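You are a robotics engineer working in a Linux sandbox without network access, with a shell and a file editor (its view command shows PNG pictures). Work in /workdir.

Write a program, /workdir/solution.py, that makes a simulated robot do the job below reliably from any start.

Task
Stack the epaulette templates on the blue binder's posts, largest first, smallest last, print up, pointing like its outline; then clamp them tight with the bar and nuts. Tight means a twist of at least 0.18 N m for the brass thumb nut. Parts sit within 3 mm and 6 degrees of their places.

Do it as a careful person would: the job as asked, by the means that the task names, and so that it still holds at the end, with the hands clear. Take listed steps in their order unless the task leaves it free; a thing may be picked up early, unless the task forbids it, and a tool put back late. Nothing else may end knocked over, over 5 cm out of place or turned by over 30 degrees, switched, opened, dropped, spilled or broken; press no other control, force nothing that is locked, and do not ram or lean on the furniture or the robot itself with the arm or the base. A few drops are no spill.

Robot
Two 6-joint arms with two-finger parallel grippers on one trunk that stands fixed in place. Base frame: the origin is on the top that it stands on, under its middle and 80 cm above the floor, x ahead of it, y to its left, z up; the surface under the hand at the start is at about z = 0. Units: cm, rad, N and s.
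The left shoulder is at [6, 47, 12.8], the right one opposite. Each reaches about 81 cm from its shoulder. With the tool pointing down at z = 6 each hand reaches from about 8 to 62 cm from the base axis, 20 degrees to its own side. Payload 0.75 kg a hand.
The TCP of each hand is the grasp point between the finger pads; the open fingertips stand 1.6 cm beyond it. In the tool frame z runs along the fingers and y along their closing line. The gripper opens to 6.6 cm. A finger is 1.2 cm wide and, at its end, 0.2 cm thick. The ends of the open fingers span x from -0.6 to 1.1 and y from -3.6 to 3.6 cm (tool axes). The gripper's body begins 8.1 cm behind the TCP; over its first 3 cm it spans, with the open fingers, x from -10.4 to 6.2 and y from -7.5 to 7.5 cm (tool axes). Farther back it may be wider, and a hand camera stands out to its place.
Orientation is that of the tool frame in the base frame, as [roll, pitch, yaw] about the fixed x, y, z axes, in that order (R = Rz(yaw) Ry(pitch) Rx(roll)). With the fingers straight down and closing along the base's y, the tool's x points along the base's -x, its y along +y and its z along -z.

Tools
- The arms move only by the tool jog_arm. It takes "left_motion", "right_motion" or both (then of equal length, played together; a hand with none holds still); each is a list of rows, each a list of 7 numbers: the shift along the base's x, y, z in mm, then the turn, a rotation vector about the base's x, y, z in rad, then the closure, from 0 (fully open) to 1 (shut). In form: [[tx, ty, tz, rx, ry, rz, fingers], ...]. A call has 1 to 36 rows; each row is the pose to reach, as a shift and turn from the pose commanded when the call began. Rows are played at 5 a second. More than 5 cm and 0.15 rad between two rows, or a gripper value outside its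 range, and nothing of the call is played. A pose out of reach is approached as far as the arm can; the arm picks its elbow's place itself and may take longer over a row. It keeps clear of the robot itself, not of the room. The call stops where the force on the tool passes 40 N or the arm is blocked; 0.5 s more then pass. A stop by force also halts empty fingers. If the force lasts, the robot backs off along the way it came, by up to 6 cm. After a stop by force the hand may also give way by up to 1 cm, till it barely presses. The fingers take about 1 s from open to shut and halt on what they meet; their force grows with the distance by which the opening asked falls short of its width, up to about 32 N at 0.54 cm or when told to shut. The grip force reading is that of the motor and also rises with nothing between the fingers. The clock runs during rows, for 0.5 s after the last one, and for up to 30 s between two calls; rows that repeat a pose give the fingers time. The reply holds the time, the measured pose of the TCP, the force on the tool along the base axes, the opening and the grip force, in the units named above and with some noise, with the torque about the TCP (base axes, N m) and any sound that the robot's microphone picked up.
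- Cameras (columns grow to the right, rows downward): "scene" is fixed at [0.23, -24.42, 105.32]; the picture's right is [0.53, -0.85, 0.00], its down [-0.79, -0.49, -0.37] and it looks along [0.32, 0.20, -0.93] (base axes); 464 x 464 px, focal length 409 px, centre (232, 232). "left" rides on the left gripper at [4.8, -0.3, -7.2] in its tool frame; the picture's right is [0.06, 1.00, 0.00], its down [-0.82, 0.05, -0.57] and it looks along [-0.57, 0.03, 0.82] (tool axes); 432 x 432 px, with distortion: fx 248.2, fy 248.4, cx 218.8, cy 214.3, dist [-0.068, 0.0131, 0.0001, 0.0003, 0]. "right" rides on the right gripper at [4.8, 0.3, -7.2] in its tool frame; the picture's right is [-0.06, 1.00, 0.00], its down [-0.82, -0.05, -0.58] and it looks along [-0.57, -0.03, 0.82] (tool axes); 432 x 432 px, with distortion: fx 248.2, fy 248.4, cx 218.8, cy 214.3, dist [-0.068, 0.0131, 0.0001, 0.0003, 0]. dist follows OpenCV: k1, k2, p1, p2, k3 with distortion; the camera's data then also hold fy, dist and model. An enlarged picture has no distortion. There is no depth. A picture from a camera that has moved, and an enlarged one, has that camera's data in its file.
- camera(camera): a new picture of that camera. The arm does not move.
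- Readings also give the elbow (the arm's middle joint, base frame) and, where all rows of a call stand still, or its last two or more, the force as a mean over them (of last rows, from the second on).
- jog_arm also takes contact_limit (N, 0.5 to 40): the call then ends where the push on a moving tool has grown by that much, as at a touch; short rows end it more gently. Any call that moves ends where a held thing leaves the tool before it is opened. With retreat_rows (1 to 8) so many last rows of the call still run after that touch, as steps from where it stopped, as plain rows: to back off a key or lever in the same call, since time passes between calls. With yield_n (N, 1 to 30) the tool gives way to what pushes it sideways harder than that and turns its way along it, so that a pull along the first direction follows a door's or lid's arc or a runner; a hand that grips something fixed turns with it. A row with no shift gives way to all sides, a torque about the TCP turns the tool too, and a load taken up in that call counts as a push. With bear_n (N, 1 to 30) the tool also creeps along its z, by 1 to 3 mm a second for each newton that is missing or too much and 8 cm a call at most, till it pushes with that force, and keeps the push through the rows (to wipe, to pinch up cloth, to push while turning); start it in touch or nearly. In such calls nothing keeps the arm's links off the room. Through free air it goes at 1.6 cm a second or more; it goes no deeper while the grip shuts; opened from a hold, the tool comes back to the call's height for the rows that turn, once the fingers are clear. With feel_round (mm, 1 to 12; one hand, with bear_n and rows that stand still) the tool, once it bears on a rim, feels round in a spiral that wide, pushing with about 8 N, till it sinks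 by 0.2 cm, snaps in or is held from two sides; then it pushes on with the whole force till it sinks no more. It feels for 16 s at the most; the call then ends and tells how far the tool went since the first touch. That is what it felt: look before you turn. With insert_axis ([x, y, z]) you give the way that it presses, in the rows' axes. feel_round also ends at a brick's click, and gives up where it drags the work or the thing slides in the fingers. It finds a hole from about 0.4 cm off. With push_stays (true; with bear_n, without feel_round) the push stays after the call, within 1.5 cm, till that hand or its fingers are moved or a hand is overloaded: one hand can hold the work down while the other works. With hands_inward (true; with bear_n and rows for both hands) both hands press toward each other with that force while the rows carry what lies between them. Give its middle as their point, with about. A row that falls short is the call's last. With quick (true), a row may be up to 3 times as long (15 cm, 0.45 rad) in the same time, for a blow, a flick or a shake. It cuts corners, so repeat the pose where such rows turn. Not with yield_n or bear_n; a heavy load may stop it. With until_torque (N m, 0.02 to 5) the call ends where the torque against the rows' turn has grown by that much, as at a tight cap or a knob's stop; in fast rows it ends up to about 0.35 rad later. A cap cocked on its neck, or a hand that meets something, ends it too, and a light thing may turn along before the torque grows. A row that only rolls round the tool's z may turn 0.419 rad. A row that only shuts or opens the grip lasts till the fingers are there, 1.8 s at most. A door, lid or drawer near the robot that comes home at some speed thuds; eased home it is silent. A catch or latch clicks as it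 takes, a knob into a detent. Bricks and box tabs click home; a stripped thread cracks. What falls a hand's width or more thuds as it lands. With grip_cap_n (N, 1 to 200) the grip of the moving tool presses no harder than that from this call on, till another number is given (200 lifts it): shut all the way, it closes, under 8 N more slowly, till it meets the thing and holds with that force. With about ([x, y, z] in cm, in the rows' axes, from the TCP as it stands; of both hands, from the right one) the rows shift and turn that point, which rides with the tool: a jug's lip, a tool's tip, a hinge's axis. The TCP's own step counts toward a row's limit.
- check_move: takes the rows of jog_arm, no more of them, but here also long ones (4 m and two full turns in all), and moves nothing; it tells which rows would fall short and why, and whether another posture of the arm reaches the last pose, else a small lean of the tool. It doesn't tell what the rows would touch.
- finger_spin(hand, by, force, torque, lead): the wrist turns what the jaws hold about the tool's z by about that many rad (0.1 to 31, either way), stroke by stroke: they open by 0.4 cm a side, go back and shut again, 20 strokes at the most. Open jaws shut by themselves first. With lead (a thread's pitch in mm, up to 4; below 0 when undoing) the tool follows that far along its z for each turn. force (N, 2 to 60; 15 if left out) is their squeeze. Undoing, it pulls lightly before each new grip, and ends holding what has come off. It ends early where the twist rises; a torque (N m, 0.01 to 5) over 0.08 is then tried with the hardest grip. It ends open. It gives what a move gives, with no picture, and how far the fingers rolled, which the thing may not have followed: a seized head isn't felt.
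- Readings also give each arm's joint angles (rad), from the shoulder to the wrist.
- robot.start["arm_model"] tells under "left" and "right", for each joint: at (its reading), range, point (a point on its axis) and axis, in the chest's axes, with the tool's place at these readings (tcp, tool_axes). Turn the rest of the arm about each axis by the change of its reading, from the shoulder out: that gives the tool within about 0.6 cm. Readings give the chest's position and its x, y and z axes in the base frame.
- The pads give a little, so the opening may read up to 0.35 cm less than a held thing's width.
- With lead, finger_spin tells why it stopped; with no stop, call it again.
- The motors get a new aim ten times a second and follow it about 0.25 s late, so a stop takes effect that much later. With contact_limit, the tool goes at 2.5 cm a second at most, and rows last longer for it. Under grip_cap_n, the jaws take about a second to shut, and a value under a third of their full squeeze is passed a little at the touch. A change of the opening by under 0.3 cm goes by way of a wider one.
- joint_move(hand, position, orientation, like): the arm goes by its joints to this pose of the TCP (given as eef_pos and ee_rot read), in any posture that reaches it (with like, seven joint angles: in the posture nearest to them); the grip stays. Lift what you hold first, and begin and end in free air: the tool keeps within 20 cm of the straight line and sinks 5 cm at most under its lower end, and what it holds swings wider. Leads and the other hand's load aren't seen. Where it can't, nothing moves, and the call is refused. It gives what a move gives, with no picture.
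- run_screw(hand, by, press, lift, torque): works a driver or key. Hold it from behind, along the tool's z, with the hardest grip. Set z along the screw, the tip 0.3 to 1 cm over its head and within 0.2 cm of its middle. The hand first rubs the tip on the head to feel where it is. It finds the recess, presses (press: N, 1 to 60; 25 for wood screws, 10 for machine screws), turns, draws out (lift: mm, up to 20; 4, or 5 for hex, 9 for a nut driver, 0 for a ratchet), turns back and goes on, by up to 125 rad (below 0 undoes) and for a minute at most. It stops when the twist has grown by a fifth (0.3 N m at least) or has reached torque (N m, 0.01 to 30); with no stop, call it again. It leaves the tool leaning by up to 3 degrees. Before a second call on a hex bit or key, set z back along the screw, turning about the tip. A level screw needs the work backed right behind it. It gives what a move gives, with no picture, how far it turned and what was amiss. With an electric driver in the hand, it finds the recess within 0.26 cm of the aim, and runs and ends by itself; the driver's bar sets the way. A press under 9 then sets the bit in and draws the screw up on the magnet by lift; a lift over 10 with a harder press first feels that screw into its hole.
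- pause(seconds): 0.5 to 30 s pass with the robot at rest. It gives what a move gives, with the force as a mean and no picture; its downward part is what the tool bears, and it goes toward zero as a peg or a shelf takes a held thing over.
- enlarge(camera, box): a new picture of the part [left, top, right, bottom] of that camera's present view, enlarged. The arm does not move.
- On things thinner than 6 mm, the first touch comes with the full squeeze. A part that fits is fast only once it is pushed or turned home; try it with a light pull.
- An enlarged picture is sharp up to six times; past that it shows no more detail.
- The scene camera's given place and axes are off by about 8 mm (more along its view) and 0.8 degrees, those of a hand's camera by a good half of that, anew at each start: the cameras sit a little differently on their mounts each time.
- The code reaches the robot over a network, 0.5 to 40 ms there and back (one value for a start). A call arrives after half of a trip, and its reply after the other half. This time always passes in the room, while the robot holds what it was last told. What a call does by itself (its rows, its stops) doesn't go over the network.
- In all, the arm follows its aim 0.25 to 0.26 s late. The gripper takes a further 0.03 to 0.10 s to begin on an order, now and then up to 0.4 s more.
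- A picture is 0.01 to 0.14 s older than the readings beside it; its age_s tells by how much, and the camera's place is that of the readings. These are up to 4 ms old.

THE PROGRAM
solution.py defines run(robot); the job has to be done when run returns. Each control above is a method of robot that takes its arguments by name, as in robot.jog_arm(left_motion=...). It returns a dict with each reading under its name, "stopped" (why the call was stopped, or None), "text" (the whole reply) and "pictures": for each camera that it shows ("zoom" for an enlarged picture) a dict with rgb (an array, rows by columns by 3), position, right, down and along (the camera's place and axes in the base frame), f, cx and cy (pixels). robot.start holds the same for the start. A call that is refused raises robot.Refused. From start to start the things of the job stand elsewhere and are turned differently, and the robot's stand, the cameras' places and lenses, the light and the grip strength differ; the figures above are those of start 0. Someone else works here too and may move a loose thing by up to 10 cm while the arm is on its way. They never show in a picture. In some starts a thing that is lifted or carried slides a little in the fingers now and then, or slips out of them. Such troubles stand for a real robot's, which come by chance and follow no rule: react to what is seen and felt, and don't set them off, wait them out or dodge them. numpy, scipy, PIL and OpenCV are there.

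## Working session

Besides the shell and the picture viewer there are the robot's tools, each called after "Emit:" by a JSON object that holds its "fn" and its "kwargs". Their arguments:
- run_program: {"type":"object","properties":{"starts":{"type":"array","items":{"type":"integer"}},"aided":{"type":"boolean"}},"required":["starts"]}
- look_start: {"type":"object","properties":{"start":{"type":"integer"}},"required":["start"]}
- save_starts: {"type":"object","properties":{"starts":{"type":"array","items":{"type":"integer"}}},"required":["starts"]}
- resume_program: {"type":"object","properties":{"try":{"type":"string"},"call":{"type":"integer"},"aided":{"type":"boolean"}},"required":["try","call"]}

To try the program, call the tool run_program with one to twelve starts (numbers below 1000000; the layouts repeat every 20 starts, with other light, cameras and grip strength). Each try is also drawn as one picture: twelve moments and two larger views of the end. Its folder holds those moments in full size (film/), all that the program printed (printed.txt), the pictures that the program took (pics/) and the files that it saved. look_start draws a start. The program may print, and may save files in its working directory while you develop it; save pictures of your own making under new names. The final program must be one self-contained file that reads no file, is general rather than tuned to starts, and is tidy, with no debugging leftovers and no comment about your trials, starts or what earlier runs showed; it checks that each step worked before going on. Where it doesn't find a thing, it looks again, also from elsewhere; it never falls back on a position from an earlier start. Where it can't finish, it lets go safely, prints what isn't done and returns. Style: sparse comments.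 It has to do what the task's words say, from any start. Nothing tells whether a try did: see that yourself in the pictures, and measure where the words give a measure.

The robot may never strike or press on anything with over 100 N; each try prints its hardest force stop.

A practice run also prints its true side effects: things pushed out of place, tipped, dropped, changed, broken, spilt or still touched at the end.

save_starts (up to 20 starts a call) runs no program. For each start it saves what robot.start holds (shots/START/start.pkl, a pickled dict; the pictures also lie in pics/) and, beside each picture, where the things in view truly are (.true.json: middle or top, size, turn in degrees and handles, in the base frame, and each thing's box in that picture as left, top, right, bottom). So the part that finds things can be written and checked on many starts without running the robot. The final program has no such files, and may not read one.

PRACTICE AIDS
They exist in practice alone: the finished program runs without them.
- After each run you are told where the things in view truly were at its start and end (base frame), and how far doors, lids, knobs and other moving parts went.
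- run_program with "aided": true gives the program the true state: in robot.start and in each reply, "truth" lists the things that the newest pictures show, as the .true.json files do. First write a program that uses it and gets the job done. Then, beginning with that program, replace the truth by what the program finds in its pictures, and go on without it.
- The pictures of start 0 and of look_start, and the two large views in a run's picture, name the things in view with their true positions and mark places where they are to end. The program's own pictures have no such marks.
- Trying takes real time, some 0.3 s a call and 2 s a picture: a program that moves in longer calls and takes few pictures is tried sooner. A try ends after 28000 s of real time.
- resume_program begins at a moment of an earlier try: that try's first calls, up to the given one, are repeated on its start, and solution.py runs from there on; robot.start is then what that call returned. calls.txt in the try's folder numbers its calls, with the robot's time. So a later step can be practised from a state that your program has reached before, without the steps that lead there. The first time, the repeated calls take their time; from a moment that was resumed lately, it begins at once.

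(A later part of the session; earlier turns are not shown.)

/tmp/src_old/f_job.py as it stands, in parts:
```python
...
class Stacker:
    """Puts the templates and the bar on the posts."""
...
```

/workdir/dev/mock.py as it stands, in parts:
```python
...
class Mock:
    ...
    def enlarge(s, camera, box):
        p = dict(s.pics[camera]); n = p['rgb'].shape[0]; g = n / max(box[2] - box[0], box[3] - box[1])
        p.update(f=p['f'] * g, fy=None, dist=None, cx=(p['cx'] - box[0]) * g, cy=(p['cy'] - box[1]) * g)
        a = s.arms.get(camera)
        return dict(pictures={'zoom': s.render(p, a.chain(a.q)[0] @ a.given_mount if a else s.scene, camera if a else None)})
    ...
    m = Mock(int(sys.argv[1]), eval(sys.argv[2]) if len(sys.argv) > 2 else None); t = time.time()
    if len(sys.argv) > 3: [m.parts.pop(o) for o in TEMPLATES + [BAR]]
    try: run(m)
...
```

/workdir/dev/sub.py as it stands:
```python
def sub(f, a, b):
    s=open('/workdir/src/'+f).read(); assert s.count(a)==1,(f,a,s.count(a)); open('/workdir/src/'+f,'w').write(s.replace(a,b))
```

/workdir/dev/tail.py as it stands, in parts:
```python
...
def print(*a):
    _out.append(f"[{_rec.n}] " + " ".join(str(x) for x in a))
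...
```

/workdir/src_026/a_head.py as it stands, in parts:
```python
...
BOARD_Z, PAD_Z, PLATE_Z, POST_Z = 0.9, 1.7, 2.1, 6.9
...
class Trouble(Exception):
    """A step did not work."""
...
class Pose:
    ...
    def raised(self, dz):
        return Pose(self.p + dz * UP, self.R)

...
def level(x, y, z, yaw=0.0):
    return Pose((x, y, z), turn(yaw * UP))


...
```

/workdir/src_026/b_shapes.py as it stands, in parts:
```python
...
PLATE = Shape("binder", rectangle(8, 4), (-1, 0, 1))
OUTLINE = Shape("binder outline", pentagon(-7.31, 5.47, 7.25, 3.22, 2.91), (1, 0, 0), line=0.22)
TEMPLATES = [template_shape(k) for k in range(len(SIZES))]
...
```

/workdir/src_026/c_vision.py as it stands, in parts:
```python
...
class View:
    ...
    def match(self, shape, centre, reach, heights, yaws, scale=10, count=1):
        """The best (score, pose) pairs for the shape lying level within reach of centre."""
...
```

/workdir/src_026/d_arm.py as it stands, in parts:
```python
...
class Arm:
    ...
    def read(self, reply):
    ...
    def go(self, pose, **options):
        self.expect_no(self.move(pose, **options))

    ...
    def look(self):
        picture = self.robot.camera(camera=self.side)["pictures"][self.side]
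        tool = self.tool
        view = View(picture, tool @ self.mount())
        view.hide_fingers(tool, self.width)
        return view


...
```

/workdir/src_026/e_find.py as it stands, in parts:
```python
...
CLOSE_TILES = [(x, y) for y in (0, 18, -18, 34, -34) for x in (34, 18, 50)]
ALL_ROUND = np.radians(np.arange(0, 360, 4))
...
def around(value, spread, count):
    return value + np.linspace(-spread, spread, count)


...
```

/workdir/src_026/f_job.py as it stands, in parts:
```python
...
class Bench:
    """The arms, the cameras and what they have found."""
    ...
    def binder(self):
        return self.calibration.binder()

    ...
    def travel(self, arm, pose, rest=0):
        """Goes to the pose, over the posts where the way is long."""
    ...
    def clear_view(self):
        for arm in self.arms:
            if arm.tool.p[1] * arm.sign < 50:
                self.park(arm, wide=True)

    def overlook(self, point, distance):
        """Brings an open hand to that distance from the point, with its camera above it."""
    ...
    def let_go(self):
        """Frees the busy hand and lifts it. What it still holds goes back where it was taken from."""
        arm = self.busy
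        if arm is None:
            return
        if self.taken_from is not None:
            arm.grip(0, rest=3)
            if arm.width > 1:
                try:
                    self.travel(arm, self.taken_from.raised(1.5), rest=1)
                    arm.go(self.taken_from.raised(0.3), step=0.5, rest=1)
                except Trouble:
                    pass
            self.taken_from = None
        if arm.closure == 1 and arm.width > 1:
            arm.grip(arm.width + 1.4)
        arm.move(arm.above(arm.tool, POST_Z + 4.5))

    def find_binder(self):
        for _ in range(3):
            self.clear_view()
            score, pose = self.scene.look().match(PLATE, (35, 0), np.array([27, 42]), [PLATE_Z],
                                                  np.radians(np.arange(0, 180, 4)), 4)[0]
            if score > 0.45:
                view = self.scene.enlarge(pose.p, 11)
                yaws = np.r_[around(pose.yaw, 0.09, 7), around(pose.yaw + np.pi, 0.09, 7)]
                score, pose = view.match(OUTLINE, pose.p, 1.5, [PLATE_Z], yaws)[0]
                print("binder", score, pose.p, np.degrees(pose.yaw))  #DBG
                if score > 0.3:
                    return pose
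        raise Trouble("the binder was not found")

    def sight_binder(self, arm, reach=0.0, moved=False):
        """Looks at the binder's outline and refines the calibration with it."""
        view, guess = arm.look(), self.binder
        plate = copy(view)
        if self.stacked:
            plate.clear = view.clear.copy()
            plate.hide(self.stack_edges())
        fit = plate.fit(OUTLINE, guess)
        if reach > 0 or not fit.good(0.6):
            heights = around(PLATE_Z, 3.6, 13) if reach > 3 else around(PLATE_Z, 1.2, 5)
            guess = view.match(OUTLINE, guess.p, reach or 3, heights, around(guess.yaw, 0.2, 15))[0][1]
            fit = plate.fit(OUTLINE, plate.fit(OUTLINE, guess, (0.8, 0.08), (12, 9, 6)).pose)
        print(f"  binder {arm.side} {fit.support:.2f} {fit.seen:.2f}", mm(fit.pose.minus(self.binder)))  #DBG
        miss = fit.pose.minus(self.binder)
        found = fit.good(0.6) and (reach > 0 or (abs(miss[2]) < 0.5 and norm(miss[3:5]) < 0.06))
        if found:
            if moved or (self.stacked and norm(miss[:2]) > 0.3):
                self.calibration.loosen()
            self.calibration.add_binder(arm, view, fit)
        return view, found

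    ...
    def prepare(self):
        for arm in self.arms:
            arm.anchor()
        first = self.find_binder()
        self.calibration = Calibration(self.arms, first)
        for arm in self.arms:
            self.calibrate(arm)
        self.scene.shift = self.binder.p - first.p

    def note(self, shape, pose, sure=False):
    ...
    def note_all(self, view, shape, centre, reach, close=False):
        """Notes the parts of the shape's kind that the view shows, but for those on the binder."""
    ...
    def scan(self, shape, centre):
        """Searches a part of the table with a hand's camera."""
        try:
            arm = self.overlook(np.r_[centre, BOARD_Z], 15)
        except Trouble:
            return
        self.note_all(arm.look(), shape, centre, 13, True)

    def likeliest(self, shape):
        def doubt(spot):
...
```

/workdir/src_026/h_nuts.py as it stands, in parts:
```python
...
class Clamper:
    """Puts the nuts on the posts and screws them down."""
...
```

View /tmp/v.png

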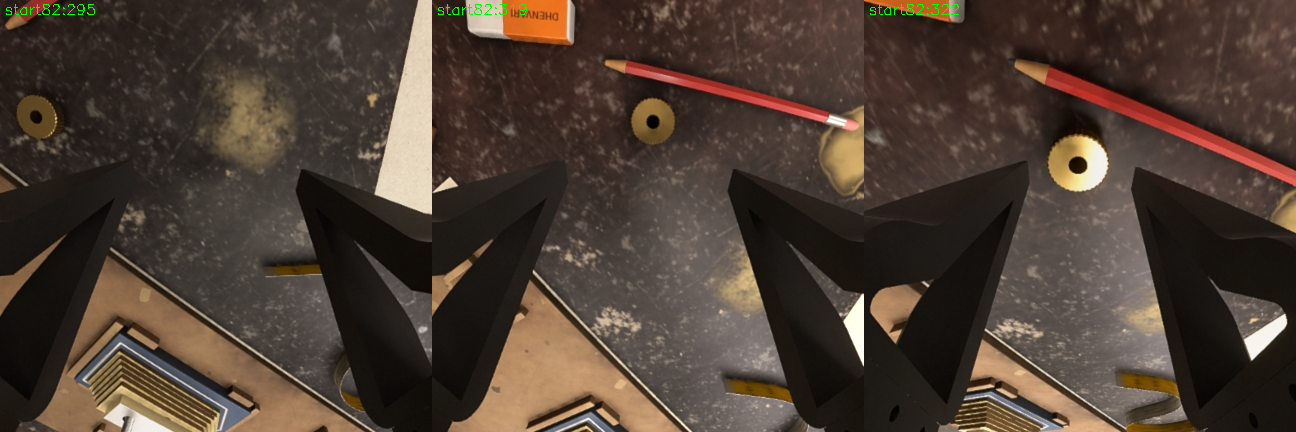

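```bash
cd /workdir
cat > /tmp/e.py <<'E'
exec(open('dev/sub.py').read())
s=open('src/f_job.py').read()
old=s[s.index('    def find_binder(self):'):s.index('    def sight_binder(self')]
sub('f_job.py',old,'''    def look_down(self, centre):
        """A hand's picture of a part of the table, or None where no hand gets there."""
        with suppress(Trouble):
            return self.overlook(np.r_[centre, BOARD_Z], 15).look()

    def spot_binder(self, view, heights):
        """The binder's rough pose, or None where the view does not show it."""
        score, pose = view.match(PLATE, (35, 0), np.array([27, 42]), heights, ALL_ROUND[:45], 4)[0]
        print("plate", score, pose.p, np.degrees(pose.yaw))  #DBG
        if score < 0.45:
            return None
        view = self.scene.enlarge(pose.p, 11) if view is self.scene.whole else view
        yaws = np.r_[around(pose.yaw, 0.09, 7), around(pose.yaw + np.pi, 0.09, 7)]
        score, pose = view.match(OUTLINE, pose.p, 1.5, heights, yaws)[0]
        print("binder", score, pose.p, np.degrees(pose.yaw))  #DBG
        return level(*pose.p[:2], PLATE_Z, pose.yaw) if score > 0.3 else None

    def find_binder(self):
        """The binder's rough pose, and whether the scene camera saw it rather than a hand's."""
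        self.clear_view()
        for _ in range(2):
            pose = self.spot_binder(self.scene.look(), [PLATE_Z])
            if pose:
                return pose, True
        for view in filter(None, map(self.look_down, CLOSE_TILES)):
            pose = self.spot_binder(view, around(PLATE_Z, 2, 5))
            if pose:
                return pose, False
        raise Trouble("the binder was not found")

''')
sub('f_job.py','''        first = self.find_binder()
''','''        first, in_scene = self.find_binder()
''')
sub('f_job.py','''        self.scene.shift = self.binder.p - first.p
''','''        if in_scene:
            self.scene.shift = self.binder.p - first.p
''')
sub('f_job.py','''        try:
            arm = self.overlook(np.r_[centre, BOARD_Z], 15)
        except Trouble:
            return
        self.note_all(arm.look(), shape, centre, 13, True)
''','''        view = self.look_down(centre)
        if view is not None:
            self.note_all(view, shape, centre, 13, True)
''')
sub('f_job.py','''                try:
                    self.travel(arm, self.taken_from.raised(1.5), rest=1)
                    arm.go(self.taken_from.raised(0.3), step=0.5, rest=1)
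                except Trouble:
                    pass
''','''                with suppress(Trouble):
                    self.travel(arm, self.taken_from.raised(1.5), rest=1)
                    arm.go(self.taken_from.raised(0.3), step=0.5, rest=1)
''')
E
python3 /tmp/e.py
cat > dev/blind.py <<'E'


# ---- development only: the scene camera finds nothing; two templates alone
_spot, _stack = Bench.spot_binder, Stacker.stack
Bench.spot_binder = lambda self, view, heights: None if view is self.scene.whole else _spot(self, view, heights)
Bench.survey = lambda self, shape: None
Stacker.stack = lambda self, shape: _stack(self, shape) if shape in TEMPLATES[:2] else None
Clamper.cap = Clamper.screw = lambda *a, **k: None
E
sed -i 's/^    if len(sys.argv) > 3: \[m.parts.pop/    if len(sys.argv) > 3 and "blind" not in sys.argv[3]: [m.parts.pop/' dev/mock.py
OMP_NUM_THREADS=1 timeout 500 python3 dev/mock.py 14 "{}" dev/blind.py 2>&1 | grep "plate\|^binder\|errors\|Trying\|Stopped\|done\|Error\|noted" ; dev/build.sh x dev/blind.py
```

```text
plate 0.586727499961853 [34.5  14.25  1.1 ] 92.0
binder 0.560135006904602 [34.5  13.95  2.1 ] -89.71887338539251
  errors [ 0.  -0.   0.   0.   0.1 -0.1] [-0.    0.02 -0.04] [34.47 14.02  2.1 ] -90.1
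  errors [ 0.   0.   0.  -0.  -0.1  0.1] [-0.    0.01 -0.03] [34.49 14.02  2.1 ] -90.1
== stack the template 3XL 52.60000000000018
  noted template 2XL [23.55 -7.73  2.17] -90 0 True
  noted template XL [39.48 -7.75  2.23] -90 1 True
  noted template S [31.55 -7.73  2.27] -90 1 True
  noted template 2XL [23.49 -7.75  2.2 ] -90 2 True
  noted template S [31.45 -7.76  2.24] -90 2 True
  noted template XL [39.53 -7.74  2.17] -90 1 True
  noted clamp bar [23.97 14.02  2.54] 90 1 True
  noted clamp bar [24.   14.01  2.56] 90 1 True
  noted template XL [39.52 -7.82  2.28] -90 1 True
  noted template 2XL [23.6  -7.76  2.15] -90 0 True
  noted template 2XL [23.51 -7.79  2.28] -90 1 True
  noted template M [39.46 35.78  2.23] -90 1 True
  noted template 3XL [31.51 35.79  2.19] -90 1 True
  sight template 3XL 1.00 1.00 [31.48 35.79  2.13] [-90.2   0.3]
  sight template 3XL 1.00 0.90 [31.48 35.79  2.12] [-90.1   0.1]
      mock: dropped template 3XL [34.5 14.   2.5] 2 -> 0
== stack the template 2XL 138.70000000000073
  sight template 2XL 1.00 1.00 [23.52 -7.82  2.18] [-90.    0.4]
  sight template 2XL 1.00 1.00 [23.52 -7.82  2.14] [-90.    0.2]
      mock: dropped template 2XL [34.5 14.   2.9] 2 -> 0
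== stack the template XL 169.49999999999955
== stack the template L 169.49999999999955
== stack the template M 169.49999999999955
== stack the template S 169.49999999999955
done 178.9999999999991 21.610555171966553 ['template 3XL', 'template 2XL'] [array([26.1,  3. ,  2.3]), array([33.8,  0.7,  2.3])]
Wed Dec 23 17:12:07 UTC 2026
```

```bash
cd /workdir && cat dev/build.sh && cat dev/blind.py && ls runs | tail -5 && wc -l src/*.py solution.py
```

```text
#!/bin/bash
cd /workdir
if [ "$1" = final ]; then cat src/*.py | grep -v '#DBG' > solution.py; else cat src/*.py $2 dev/tail.py > solution.py; fi
python3 -c "import ast;ast.parse(open('solution.py').read())"; date


# ---- development only: the scene camera finds nothing; two templates alone
_spot, _stack = Bench.spot_binder, Stacker.stack
Bench.spot_binder = lambda self, view, heights: None if view is self.scene.whole else _spot(self, view, heights)
Bench.survey = lambda self, shape: None
Stacker.stack = lambda self, shape: _stack(self, shape) if shape in TEMPLATES[:2] else None
Clamper.cap = Clamper.screw = lambda *a, **k: None
027_start87
027_start89
027_start96
027_start98
027_start99
    96 src/a_head.py
   150 src/b_shapes.py
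   199 src/c_vision.py
   336 src/d_arm.py
   237 src/e_find.py
   293 src/f_job.py
   266 src/g_flats.py
   376 src/h_nuts.py
  2001 solution.py
  3954 total
```

```bash
cd /workdir && cat src/a_head.py src/f_job.py
```

```text
"""Stack the epaulette templates on the binder's posts and clamp them with the bar and nuts.

Lengths are in cm. A flat part's frame has its origin on the top face, midway between the holes,
with x toward the point and z up.
"""
from collections import Counter
from contextlib import suppress
from copy import copy
from functools import partial
from itertools import product

import cv2
import numpy as np
from scipy.ndimage import gaussian_filter1d, map_coordinates
from scipy.spatial.transform import Rotation

UP = np.array([0.0, 0.0, 1.0])
DOWN = np.diag([-1.0, 1.0, -1.0])

BOARD_Z, PAD_Z, PLATE_Z, POST_Z = 0.9, 1.7, 2.1, 6.9
SHOULDER_Z = 5.1  # Here the posts widen from thread to shaft.
HOLE_X = 3.0
SIZES = ["3XL", "2XL", "XL", "L", "M", "S"]
# The nut is a knurled disc on top of a hub.
NUT_RADIUS, NUT_HEIGHT, NUT_BORE, DISC_HEIGHT, HUB_RADIUS = 1.34, 1.4, 0.4, 0.94, 0.89
NUT_MIDDLE = -NUT_HEIGHT / 2 * UP
# Sideways shifts to try in turn where a part doesn't go on.
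SEEKING = 0.15 * np.array([(0, 0), (0, 0), (0, 1), (0, -1), (1, 0), (-1, 0)])


class Trouble(Exception):
    """A step did not work."""


class Lost(Trouble):
    """A part was not found anywhere."""


class OutOfReach(Trouble):
    """No grasp reaches both a part and its goal."""


def turn(v):
    return cv2.Rodrigues(np.asarray(v, float))[0]


def rotvec(R):
    return Rotation.from_matrix(R).as_rotvec()


def norm(v):
    return float(np.linalg.norm(v))


class Pose:
    def __init__(self, p=(0, 0, 0), R=None):
        self.p = np.array(p, float)
        self.R = np.eye(3) if R is None else R

    def __matmul__(self, other):
        return Pose(self.R @ other.p + self.p, self.R @ other.R)

    def __call__(self, points):
        return np.asarray(points, float) @ self.R.T + self.p

    def inv(self):
        return Pose(-self.R.T @ self.p, self.R.T)

    def raised(self, dz):
        return Pose(self.p + dz * UP, self.R)

    def nudged(self, d):
        """Shifted by d[:3] and turned about its origin by d[3:], in the outer frame's axes."""
        return Pose(self.p + d[:3], turn(d[3:]) @ self.R)

    def minus(self, other):
        return np.r_[self.p - other.p, rotvec(self.R @ other.R.T)]

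    @property
    def yaw(self):
        return float(np.arctan2(self.R[1, 0], self.R[0, 0]))

    @property
    def tilt(self):
        return float(np.arccos(np.clip(self.R[2, 2], -1, 1)))


def level(x, y, z, yaw=0.0):
    return Pose((x, y, z), turn(yaw * UP))


def pointing_down(yaw, lean=0.0):
    """Tool axes with the camera looking toward yaw; leaning brings the camera overhead."""
    return turn(yaw * UP) @ turn((0, lean, 0)) @ DOWN


# ---------------------------------------------------------------- the work place

class Spot:
    """Where a part was seen. Only a close look tells the templates' sizes apart for sure."""

    def __init__(self, shape, pose, sure=False):
        self.shape, self.pose, self.sure = shape, pose, sure


class Bench:
    """The arms, the cameras and what they have found."""

    def __init__(self, robot):
        self.arms = [Arm(robot, "left"), Arm(robot, "right")]
        self.scene = SceneCamera(robot)
        self.calibration, self.busy, self.taken_from = None, None, None
        self.spots, self.stacked, self.capped = [], [], []
        self.first_views, self.visits = {}, []

    @property
    def binder(self):
        return self.calibration.binder()

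    @property
    def top(self):
        return PLATE_Z + sum(shape.thickness for shape in self.stacked)

    def on_posts(self, z):
        return self.binder.raised(z - PLATE_Z)

    def post(self, side):
        return self.on_posts(POST_Z)((side * HOLE_X, 0, 0))

    def stack_edges(self):
        heights = np.cumsum([shape.thickness for shape in self.stacked])
        return self.binder([(*point[:2], z) for shape, z in zip(self.stacked, heights)
                            for point in (*shape.corners, *shape.points[::4])])

    def travel(self, arm, pose, rest=0):
        """Goes to the pose, over the posts where the way is long."""
        here = arm.tool
        if norm((pose.p - here.p)[:2]) > 3 or norm(pose.minus(here)[3:]) > 0.4:
            height = max(POST_Z + 4.0, min(pose.p[2], here.p[2]))
            for via in (here, pose):
                above = arm.above(via, height)
                if above.p[2] > via.p[2] + 0.8:
                    arm.go(above)
        arm.go(pose, rest=rest)

    def park(self, arm, wide=False):
        if wide:
            self.travel(arm, Pose((30, 52 * arm.sign, 25), DOWN))
        else:
            self.travel(arm, Pose((28, 44 * arm.sign, 19), pointing_down(np.pi / 2 * arm.sign)))
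        if self.busy is arm:
            self.busy = None

    def take_turn(self, arm):
        if self.busy not in (None, arm):
            self.park(self.busy)
        self.busy = arm
        if arm.adrift:
            arm.anchor()

    def can_come_down(self, arm, pose):
        self.take_turn(arm)
        return arm.clears_body(pose)

    def clear_view(self):
        for arm in self.arms:
            if arm.tool.p[1] * arm.sign < 50:
                self.park(arm, wide=True)

    def overlook(self, point, distance):
        """Brings an open hand to that distance from the point, with its camera above it."""
        arms = sorted(self.arms, key=lambda arm: norm(point - arm.pivots[1]) - 4 * (arm is self.busy))
        for lean, arm, spin in product((0.3, 0.15, 0.45, 0.6), arms, (0, 1, -1, 2, -2, 2.7, -2.7)):
            axes = arm.facing(point, spin, lean)
            pose = Pose(point - distance * axes[:, 2], axes)
            if arm.reaches(pose):
                self.take_turn(arm)
                arm.closure = 0.0
                self.travel(arm, pose, rest=3)
                return arm
        raise Trouble(f"no hand reaches over {np.round(point)}")

    def let_go(self):
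        """Frees the busy hand and lifts it. What it still holds goes back where it was taken from."""
        arm = self.busy
        if arm is None:
            return
        if self.taken_from is not None:
            arm.grip(0, rest=3)
            if arm.width > 1:
                with suppress(Trouble):
                    self.travel(arm, self.taken_from.raised(1.5), rest=1)
                    arm.go(self.taken_from.raised(0.3), step=0.5, rest=1)
            self.taken_from = None
        if arm.closure == 1 and arm.width > 1:
            arm.grip(arm.width + 1.4)
        arm.move(arm.above(arm.tool, POST_Z + 4.5))

    def look_down(self, centre):
        """A hand's picture of a part of the table, or None where no hand gets there."""
        with suppress(Trouble):
            return self.overlook(np.r_[centre, BOARD_Z], 15).look()

    def spot_binder(self, view, heights):
        """The binder's rough pose, or None where the view does not show it."""
        score, pose = view.match(PLATE, (35, 0), np.array([27, 42]), heights, ALL_ROUND[:45], 4)[0]
        print("plate", score, pose.p, np.degrees(pose.yaw))  #DBG
        if score < 0.45:
            return None
        view = self.scene.enlarge(pose.p, 11) if view is self.scene.whole else view
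        yaws = np.r_[around(pose.yaw, 0.09, 7), around(pose.yaw + np.pi, 0.09, 7)]
        score, pose = view.match(OUTLINE, pose.p, 1.5, heights, yaws)[0]
        print("binder", score, pose.p, np.degrees(pose.yaw))  #DBG
        return level(*pose.p[:2], PLATE_Z, pose.yaw) if score > 0.3 else None

    def find_binder(self):
        """The binder's rough pose, and whether the scene camera saw it rather than a hand's."""
        self.clear_view()
        for _ in range(2):
            pose = self.spot_binder(self.scene.look(), [PLATE_Z])
            if pose:
                return pose, True
        for view in filter(None, map(self.look_down, CLOSE_TILES)):
            pose = self.spot_binder(view, around(PLATE_Z, 2, 5))
            if pose:
                return pose, False
        raise Trouble("the binder was not found")

    def sight_binder(self, arm, reach=0.0, moved=False):
        """Looks at the binder's outline and refines the calibration with it."""
        view, guess = arm.look(), self.binder
        plate = copy(view)
        if self.stacked:
            plate.clear = view.clear.copy()
            plate.hide(self.stack_edges())
        fit = plate.fit(OUTLINE, guess)
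        if reach > 0 or not fit.good(0.6):
            heights = around(PLATE_Z, 3.6, 13) if reach > 3 else around(PLATE_Z, 1.2, 5)
            guess = view.match(OUTLINE, guess.p, reach or 3, heights, around(guess.yaw, 0.2, 15))[0][1]
            fit = plate.fit(OUTLINE, plate.fit(OUTLINE, guess, (0.8, 0.08), (12, 9, 6)).pose)
        print(f"  binder {arm.side} {fit.support:.2f} {fit.seen:.2f}", mm(fit.pose.minus(self.binder)))  #DBG
        miss = fit.pose.minus(self.binder)
        found = fit.good(0.6) and (reach > 0 or (abs(miss[2]) < 0.5 and norm(miss[3:5]) < 0.06))
        if found:
            if moved or (self.stacked and norm(miss[:2]) > 0.3):
                self.calibration.loosen()
            self.calibration.add_binder(arm, view, fit)
        return view, found

    def sight_fingers(self, arm):
        """Refines the camera's place on the hand, which is least sure along its view."""
        view = arm.look()
        view.clear[3:-3, 3:-3] = 1
        guesses = [Pose(arm.tool.p + d * view.pose.R[:, 2], arm.tool.R) for d in (0, -1, 1, -2, 2, -3, 3)]
        fit = view.best_fit(Fingers(arm.width), guesses, (0.5, 0.004), (24, 16, 10, 6, 4, 2.5, 2))
        print(f"  fingers {fit.support:.2f}", mm(fit.pose.minus(arm.tool)))  #DBG
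        if fit.good(0.6):
            self.calibration.add_fingers(arm, view, fit)
        return fit.good(0.6)

    def calibrate(self, arm):
        """Looks at the binder from several sides, and from close by once it has been found."""
        self.take_turn(arm)
        arm.closure, sightings, finger_sightings = 0.0, 0, 0
        for height, spin, lean in 2 * [(15, 0, 0.45), (12, -1.3, 0.3), (11.5, -0.6, 0.0), (10.5, 0, 0.3)]:
            for lean in np.arange(lean, 0.81, 0.05):
                axes = pointing_down(arm.sign * np.pi / 2, lean) @ turn(-arm.sign * spin * UP)
                pose = Pose((*self.binder.p[:2], height if sightings else 15), axes)
                if arm.reaches(pose):
                    break
            self.travel(arm, pose, rest=4)
            if finger_sightings < 2:
                finger_sightings += self.sight_fingers(arm)
            sightings += self.sight_binder(arm, 1.5 if sightings else 6.0)[1]
            if sightings == 4:
                break
        if sightings < 2:
            raise Trouble(f"the {arm.side} hand's camera does not find the binder")
        print("  errors", np.degrees(arm.error[:6]).round(1), arm.error[16:19].round(2), self.binder.p.round(2), np.degrees(self.binder.yaw).round(1))  #DBG

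    def prepare(self):
        for arm in self.arms:
            arm.anchor()
        first, in_scene = self.find_binder()
        self.calibration = Calibration(self.arms, first)
        for arm in self.arms:
            self.calibrate(arm)
        if in_scene:
            self.scene.shift = self.binder.p - first.p

    def note(self, shape, pose, sure=False):
        """Keeps a sighting, unless a surer one stands for the same thing."""
        same = [spot for spot in self.spots if norm((spot.pose.p - pose.p)[:2]) < 2.0]
        if sure or not any(spot.sure for spot in same):
            print("  noted", shape.name, pose.p, f"{np.degrees(pose.yaw):.0f} {np.degrees(pose.tilt):.0f}", sure) if not same or sure else 0  #DBG
            self.spots = [spot for spot in self.spots if spot not in same] + [Spot(shape, pose, sure)]

    def note_all(self, view, shape, centre, reach, close=False):
        """Notes the parts of the shape's kind that the view shows, but for those on the binder."""
        if shape is NUT:
            found, done = spot_nuts(view, centre, reach), [self.post(side) for side in self.capped]
        else:
            found = spot_flat_parts(view, centre, reach, *[(1.3, 2.1), (0.5, 0.08)] * close)
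            done = [self.binder.p] * bool(self.stacked)
        for other, fit in found:
            if all(norm((fit.pose.p - place)[:2]) > 3 for place in done):
                self.note(other, fit.pose, close and fit.good(0.85))

    def survey(self, shape):
        """Searches the table with the scene camera. A fallen nut may show only as a change in the picture."""
        self.clear_view()
        changes = []
        for centre in TABLE_TILES:
            view = self.scene.enlarge(centre, TILE_REACH + 6)
            if view is not None:
                self.note_all(view, shape, centre, TILE_REACH)
                if shape is NUT:
                    before = self.first_views.setdefault(centre, view)
                    changes += changed_spots(view, before, centre, TILE_REACH, np.mean(NUT_HEIGHTS))
        for point in changes:
            known = [spot.pose.p for spot in self.spots] + [self.post(side) for side in self.capped]
            if all(norm(self.scene.whole.slid_to(point, place[2]) - place) > 2.5 for place in known):
                self.note(NUT, Pose(point))

    def scan(self, shape, centre):
        """Searches a part of the table with a hand's camera."""
        view = self.look_down(centre)
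        if view is not None:
            self.note_all(view, shape, centre, 13, True)

    def likeliest(self, shape):
        def doubt(spot):
            if spot.shape is shape:
                visits = [p for sought, p in self.visits if sought is shape and norm((p - spot.pose.p)[:2]) < 2]
                return 0.3 * len(visits) - spot.sure
            if spot.sure or shape not in TEMPLATES or spot.shape not in TEMPLATES:
                return np.inf
            return abs(TEMPLATES.index(spot.shape) - TEMPLATES.index(shape) + 0.2)

        return min((spot for spot in self.spots if doubt(spot) < 2.5), key=doubt, default=None)

    def candidates(self, shape):
        """The spots where the part may lie. When they run out, the table is searched again."""
        scans = [partial(self.scan, centre=centre) for centre in CLOSE_TILES]
        for search in [None, self.survey] + scans + [self.survey]:
            if search:
                search(shape)
            for _ in range(8):
                spot = self.likeliest(shape)
                if spot is None:
                    break
                self.spots.remove(spot)
                self.visits.append((shape, spot.pose.p))
                yield spot
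        raise Lost(f"the {shape.name} was not found")

    def grasp(self, arm, shape, pose, up=UP):
        """Sets the open fingers down round a part and shuts them."""
        arm.settle(Pose(pose.p + 0.4 * up, pose.R), 0.3, 2)
        arm.settle(pose, 0.12, 3)
        print("  at grasp", mm(arm.tool.minus(pose)), arm.force)  #DBG
        self.taken_from = arm.tool
        arm.grip(0, grip_cap_n=200)
        print("  width", arm.width, shape.width, arm.reply[arm.side + "_finger_force"])  #DBG
        if abs(arm.width - shape.width) > 0.6:
            raise Trouble(f"the fingers missed the {shape.name}")

    def release(self, arm):
        arm.grip(arm.width + 1.5)
        self.taken_from = None

    def lay_down(self, arm, pose):
        """Carries what the hand holds to the pose and leaves it there."""
        arm.go(arm.above(arm.tool, POST_Z + 4.0), step=2.0)
        self.travel(arm, pose.raised(1.0), rest=2)
        arm.settle(pose, 0.15, 3)
        print("  laid", mm(arm.tool.minus(pose)), arm.force)  #DBG
        self.release(arm)
        arm.go(arm.tool.raised(3), step=1.5)

    def lower_past(self, arm, touching, point, lever, gaps):
        """Lowers the hand past the pose where what it holds could come to rest on the posts."""
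        options = dict(point=point, weights=(1, 1, 1, 3, 3, lever))
        arm.settle(touching.raised(0.4), 0.1, 3, **options)
        for gap in gaps:
            arm.step(touching.raised(gap), pressing=gap < 0, **options)
            print(f"  gap {gap}", mm((arm.tool @ Pose(point)).minus(touching.raised(gap) @ Pose(point))), arm.force)  #DBG
```

Emit:
{"fn": "run_program", "kwargs": {"starts": [100,101,112,114], "aided": true}}

```text
start 100: the program ran to its end; ended at 236 s after 133 calls; force stops 0; side effects: none; picture: runs/028_start100/film.png
truly, at the start (base frame, cm): epaulette template middle [26.5, 35.8, 1.9], turned -90.0 degrees; epaulette template middle [18.5, -7.8, 1.9], turned -90.0 degrees; epaulette template middle [34.5, -7.8, 1.9], turned -90.0 degrees; epaulette template middle [18.5, 35.8, 1.9], turned -90.0 degrees; epaulette template middle [34.5, 35.8, 1.9], turned -90.0 degrees; epaulette template middle [26.5, -7.8, 1.9], turned -90.0 degrees; clamp bar middle [19.0, 14.0, 2.1], turned -90.0 degrees; brass thumb nut middle [45.3, 23.6, 0.7], turned -75.0 degrees; brass thumb nut middle [20.5, 2.4, 1.6], turned -94.0 degrees; cuff tab pattern middle [48.5, -37.9, 0.1], turned 90.0 degrees; waist tab pattern middle [49.5, -37.2, 0.3], turned 90.0 degrees; pocket facing pattern middle [49.2, -37.1, 0.2], turned 90.0 degrees; foil wrapped pen middle [55.9, -46.2, 0.5], turned 172.0 degrees; amber ballpoint pen middle [55.6, -47.2, 0.4], turned 173.0 degrees; blank pattern card middle [26.2, -36.5, 0.1], turned 90.0 degrees; pocket flap pattern middle [51.0, -32.9, 0.4], turned 90.0 degrees
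truly, at the end (base frame, cm): epaulette template middle [29.6, 14.0, 2.3], turned -90.0 degrees; epaulette template middle [29.6, 14.0, 2.7], turned -90.0 degrees; epaulette template middle [34.5, -7.8, 1.9], turned -90.0 degrees; epaulette template middle [18.5, 35.8, 1.9], turned -90.0 degrees; epaulette template middle [34.5, 35.8, 1.9], turned -90.0 degrees; epaulette template middle [26.5, -7.8, 1.9], turned -90.0 degrees; clamp bar middle [19.0, 14.0, 2.1], turned -90.0 degrees; brass thumb nut middle [45.3, 23.6, 0.7], turned -75.0 degrees; brass thumb nut middle [20.5, 2.4, 1.6], turned -94.0 degrees; rubber stamp middle [38.0, 51.0, 3.9], turned 115.0 degrees; iron pattern weight middle [26.5, 54.5, 2.4], turned 90.0 degrees; iron pattern weight middle [19.0, 50.0, 2.4], turned 90.0 degrees; pen pot middle [20.0, 64.0, 4.9], turned 90.0 degrees; ink pad middle [37.0, 62.5, 0.8], turned 90.0 degrees; blank pattern card middle [26.2, -36.5, 0.1], turned 90.0 degrees; eraser middle [50.0, 50.0, 0.6], turned 140.0 degrees

start 101: the program ran to its end; ended at 254 s after 137 calls; force stops 0; side effects: none; picture: runs/028_start101/film.png
truly, at the start (base frame, cm): epaulette template middle [31.5, 25.8, 1.9], turned -90.0 degrees; epaulette template middle [23.5, -17.8, 1.9], turned -90.0 degrees; epaulette template middle [39.5, -17.8, 1.9], turned -90.0 degrees; epaulette template middle [23.5, 25.8, 1.9], turned -90.0 degrees; epaulette template middle [39.5, 25.8, 1.9], turned -90.0 degrees; epaulette template middle [31.5, -17.8, 1.9], turned -90.0 degrees; clamp bar middle [24.0, 4.0, 2.1], turned -90.0 degrees; brass thumb nut middle [52.6, 11.6, 0.7], turned -157.0 degrees; brass thumb nut middle [20.2, -8.3, 1.6], turned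 -89.0 degrees; template binder middle [34.5, 4.0, 3.9], turned -90.0 degrees; template board middle [31.5, 4.0, 0.9], turned -90.0 degrees; iron pattern weight middle [24.0, 40.0, 2.4], turned 90.0 degrees; rubber stamp middle [43.0, 41.0, 3.9], turned 115.0 degrees; iron pattern weight middle [31.5, 44.5, 2.4], turned 90.0 degrees; tape measure middle [57.4, -29.7, 0.8], its own corners [[62.9, -55.5, 1.2], [50.6, 6.6, 1.6], [50.6, 6.5, 0.0], [62.8, -54.4, 0.0]], 50% lying open; pen pot middle [25.0, 54.0, 4.9], turned 90.0 degrees
truly, at the end (base frame, cm): epaulette template middle [34.6, 4.1, 2.3], turned -90.0 degrees; epaulette template middle [34.6, 4.1, 2.7], turned -90.0 degrees; epaulette template middle [39.5, -17.8, 1.9], turned -90.0 degrees; epaulette template middle [23.5, 25.8, 1.9], turned -90.0 degrees; epaulette template middle [39.5, 25.8, 1.9], turned -90.0 degrees; epaulette template middle [31.5, -17.8, 1.9], turned -90.0 degrees; clamp bar middle [24.0, 4.0, 2.1], turned -90.0 degrees; brass thumb nut middle [52.6, 11.6, 0.7], turned -157.0 degrees; brass thumb nut middle [20.2, -8.3, 1.6], turned -89.0 degrees; pen pot middle [25.0, 54.0, 4.9], turned 90.0 degrees; iron pattern weight middle [31.5, 44.5, 2.4], turned 90.0 degrees; blank pattern card middle [31.3, -46.5, 0.1], turned 90.0 degrees; iron pattern weight middle [24.0, 40.0, 2.4], turned 90.0 degrees; rubber stamp middle [43.0, 41.0, 3.9], turned 115.0 degrees; ink pad middle [42.0, 52.5, 0.8], turned 90.0 degrees; cuff tab pattern middle [53.5, -47.9, 0.1], turned 90.0 degrees

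start 112: the program ran to its end; ended at 244 s after 134 calls; force stops 0; side effects: none; picture: runs/028_start112/film.png
truly, at the start (base frame, cm): epaulette template middle [31.5, 20.8, 1.9], turned -90.0 degrees; epaulette template middle [23.5, -22.8, 1.9], turned -90.0 degrees; epaulette template middle [39.5, -22.8, 1.9], turned -90.0 degrees; epaulette template middle [23.5, 20.8, 1.9], turned -90.0 degrees; epaulette template middle [39.5, 20.8, 1.9], turned -90.0 degrees; epaulette template middle [31.5, -22.8, 1.9], turned -90.0 degrees; clamp bar middle [24.0, -1.0, 2.1], turned -90.0 degrees; brass thumb nut middle [26.2, 8.0, 1.6], turned 159.0 degrees; brass thumb nut middle [21.1, -9.2, 1.6], turned -40.0 degrees; template binder middle [34.5, -1.0, 3.9], turned -90.0 degrees; template board middle [31.5, -1.0, 0.9], turned -90.0 degrees; iron pattern weight middle [24.0, 35.0, 2.4], turned 90.0 degrees; rubber stamp middle [43.0, 36.0, 3.9], turned 115.0 degrees; iron pattern weight middle [31.5, 39.5, 2.4], turned 90.0 degrees; pencil middle [60.0, 23.0, 0.4], turned 158.0 degrees; eraser middle [55.0, 35.0, 0.6], turned 140.0 degrees
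truly, at the end (base frame, cm): epaulette template middle [34.5, -0.9, 2.3], turned -91.0 degrees; epaulette template middle [34.5, -1.0, 2.7], turned -90.0 degrees; epaulette template middle [39.5, -22.8, 1.9], turned -90.0 degrees; epaulette template middle [23.5, 20.8, 1.9], turned -90.0 degrees; epaulette template middle [39.5, 20.8, 1.9], turned -90.0 degrees; epaulette template middle [31.5, -22.8, 1.9], turned -90.0 degrees; clamp bar middle [24.0, -1.0, 2.1], turned -90.0 degrees; brass thumb nut middle [26.2, 8.0, 1.6], turned 159.0 degrees; brass thumb nut middle [21.1, -9.2, 1.6], turned -40.0 degrees; pen pot middle [25.0, 49.0, 4.9], turned 90.0 degrees; blank pattern card middle [31.2, -51.5, 0.1], turned 90.0 degrees; iron pattern weight middle [31.5, 39.5, 2.4], turned 90.0 degrees; ink pad middle [42.0, 47.5, 0.8], turned 90.0 degrees; iron pattern weight middle [24.0, 35.0, 2.4], turned 90.0 degrees; rubber stamp middle [43.0, 36.0, 3.9], turned 115.0 degrees; cuff tab pattern middle [53.5, -52.9, 0.1], turned 90.0 degrees

start 114: the program ran to its end; ended at 217 s after 120 calls; force stops 0; side effects: none; picture: runs/028_start114/film.png
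truly, at the start (base frame, cm): epaulette template middle [31.5, 35.8, 1.9], turned -90.0 degrees; epaulette template middle [23.5, -7.8, 1.9], turned -90.0 degrees; epaulette template middle [39.5, -7.8, 1.9], turned -90.0 degrees; epaulette template middle [23.5, 35.8, 1.9], turned -90.0 degrees; epaulette template middle [39.5, 35.8, 1.9], turned -90.0 degrees; epaulette template middle [31.5, -7.8, 1.9], turned -90.0 degrees; clamp bar middle [24.0, 14.0, 2.1], turned -90.0 degrees; brass thumb nut middle [26.1, 3.0, 1.6], turned -33.0 degrees; brass thumb nut middle [33.8, 0.7, 1.6], turned 77.0 degrees; blank pattern card middle [31.2, -36.5, 0.1], turned 90.0 degrees; cuff tab pattern middle [53.5, -37.9, 0.1], turned 90.0 degrees; waist tab pattern middle [54.5, -37.2, 0.3], turned 90.0 degrees; pocket facing pattern middle [54.2, -37.1, 0.2], turned 90.0 degrees; pocket flap pattern middle [56.0, -32.9, 0.4], turned 90.0 degrees; foil wrapped pen middle [60.9, -46.2, 0.5], turned 172.0 degrees; amber ballpoint pen middle [60.6, -47.2, 0.4], turned 173.0 degrees
truly, at the end (base frame, cm): epaulette template middle [34.5, 14.0, 2.3], turned -90.0 degrees; epaulette template middle [34.5, 13.9, 2.7], turned -91.0 degrees; epaulette template middle [39.5, -7.8, 1.9], turned -90.0 degrees; epaulette template middle [23.5, 35.8, 1.9], turned -90.0 degrees; epaulette template middle [39.5, 35.8, 1.9], turned -90.0 degrees; epaulette template middle [31.5, -7.8, 1.9], turned -90.0 degrees; clamp bar middle [24.0, 14.0, 2.1], turned -90.0 degrees; brass thumb nut middle [26.1, 3.0, 1.6], turned -33.0 degrees; brass thumb nut middle [33.8, 0.7, 1.6], turned 77.0 degrees; iron pattern weight middle [31.5, 54.5, 2.4], turned 90.0 degrees; iron pattern weight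 middle [24.0, 50.0, 2.4], turned 90.0 degrees; pen pot middle [25.0, 64.0, 4.9], turned 90.0 degrees; rubber stamp middle [43.0, 51.0, 3.9], turned 115.0 degrees; ink pad middle [42.0, 62.5, 0.8], turned 90.0 degrees; blank pattern card middle [31.2, -36.5, 0.1], turned 90.0 degrees; eraser middle [55.0, 50.0, 0.6], turned 140.0 degrees
```

```bash
cd /workdir && for s in 100 101 112 114; do echo "== $s"; ls runs/028_start$s; grep -E "^plate|^binder|errors|Trying|not done|Not done" runs/028_start$s/out.txt | head -14; cat runs/028_start$s/printed.txt | tail -3; done; cp -r src src_028; dev/build.sh final; grep -nE "DBG|VERBOSE|OFFSET|mm\(|truth|open\(|print\(" solution.py; awk 'length>120' solution.py | wc -l; wc solution.py; python3 -m pyflakes solution.py 2>&1 | head
```

```text
== 100
calls.txt
film
film.png
log.pkl
out.txt
pics
printed.txt
solution.py
[25]   errors [ 0.   0.2 -0.1  0.   0.6  1.6] [ 0.   -0.    0.26] [29.33 14.02  2.1 ] -90.3
[36]   errors [-0.2 -0.1 -0.   1.7  0.1 -1.7] [ 0.02 -0.28 -0.26] [29.19 14.19  2.1 ] -90.6
== 101
calls.txt
film
film.png
log.pkl
out.txt
pics
printed.txt
solution.py
[19]   errors [-0.   0.1  0.   0.6  0.5  1.6] [-0.16  0.45 -1.09] [34.26  3.88  2.1 ] -90.5
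[30]   errors [-0.8 -0.2  0.   3.6 -1.   0.8] [0.12 0.25 0.19] [34.61  4.33  2.1 ] -90.0
== 112
calls.txt
film
film.png
log.pkl
out.txt
pics
printed.txt
solution.py
[20]   errors [ 0.3  0.   0.2 -1.4  1.5  1.5] [-0.38 -0.33  0.3 ] [34.02 -0.85  2.1 ] -90.3
[31]   errors [-0.3 -0.1  0.   2.1 -0.9  1.1] [0.04 0.27 0.1 ] [34.45 -0.66  2.1 ] -89.6
== 114
calls.txt
film
film.png
log.pkl
out.txt
pics
printed.txt
solution.py
[20]   errors [ 0.   0.1  0.  -1.5  0.   0.2] [ 0.57 -0.28  0.69] [34.69 14.35  2.1 ] -89.8
[31]   errors [ 0.5 -0.  -0.1 -1.  -0.9 -0. ] [ 0.26 -0.15  0.07] [34.58 14.16  2.1 ] -90.1
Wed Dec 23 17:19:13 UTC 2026
1541:                print(f"Trying again: {trouble}.")
1783:                print(f"Trying again: {trouble}.")
1888:                    print(f"The {POSTS[side]} nut bears a twist of {borne:.2f} N m.")
1891:                print(f"Trying again: {trouble}.")
1911:        print(f"Stopped: {trouble}. Not done: {', '.join(name for name, _ in steps)}.")
1916:        print(f"The hands could not be put aside: {trouble}.")
0
 1916 10965 92113 solution.py
python3.13: No module named pyflakes
```

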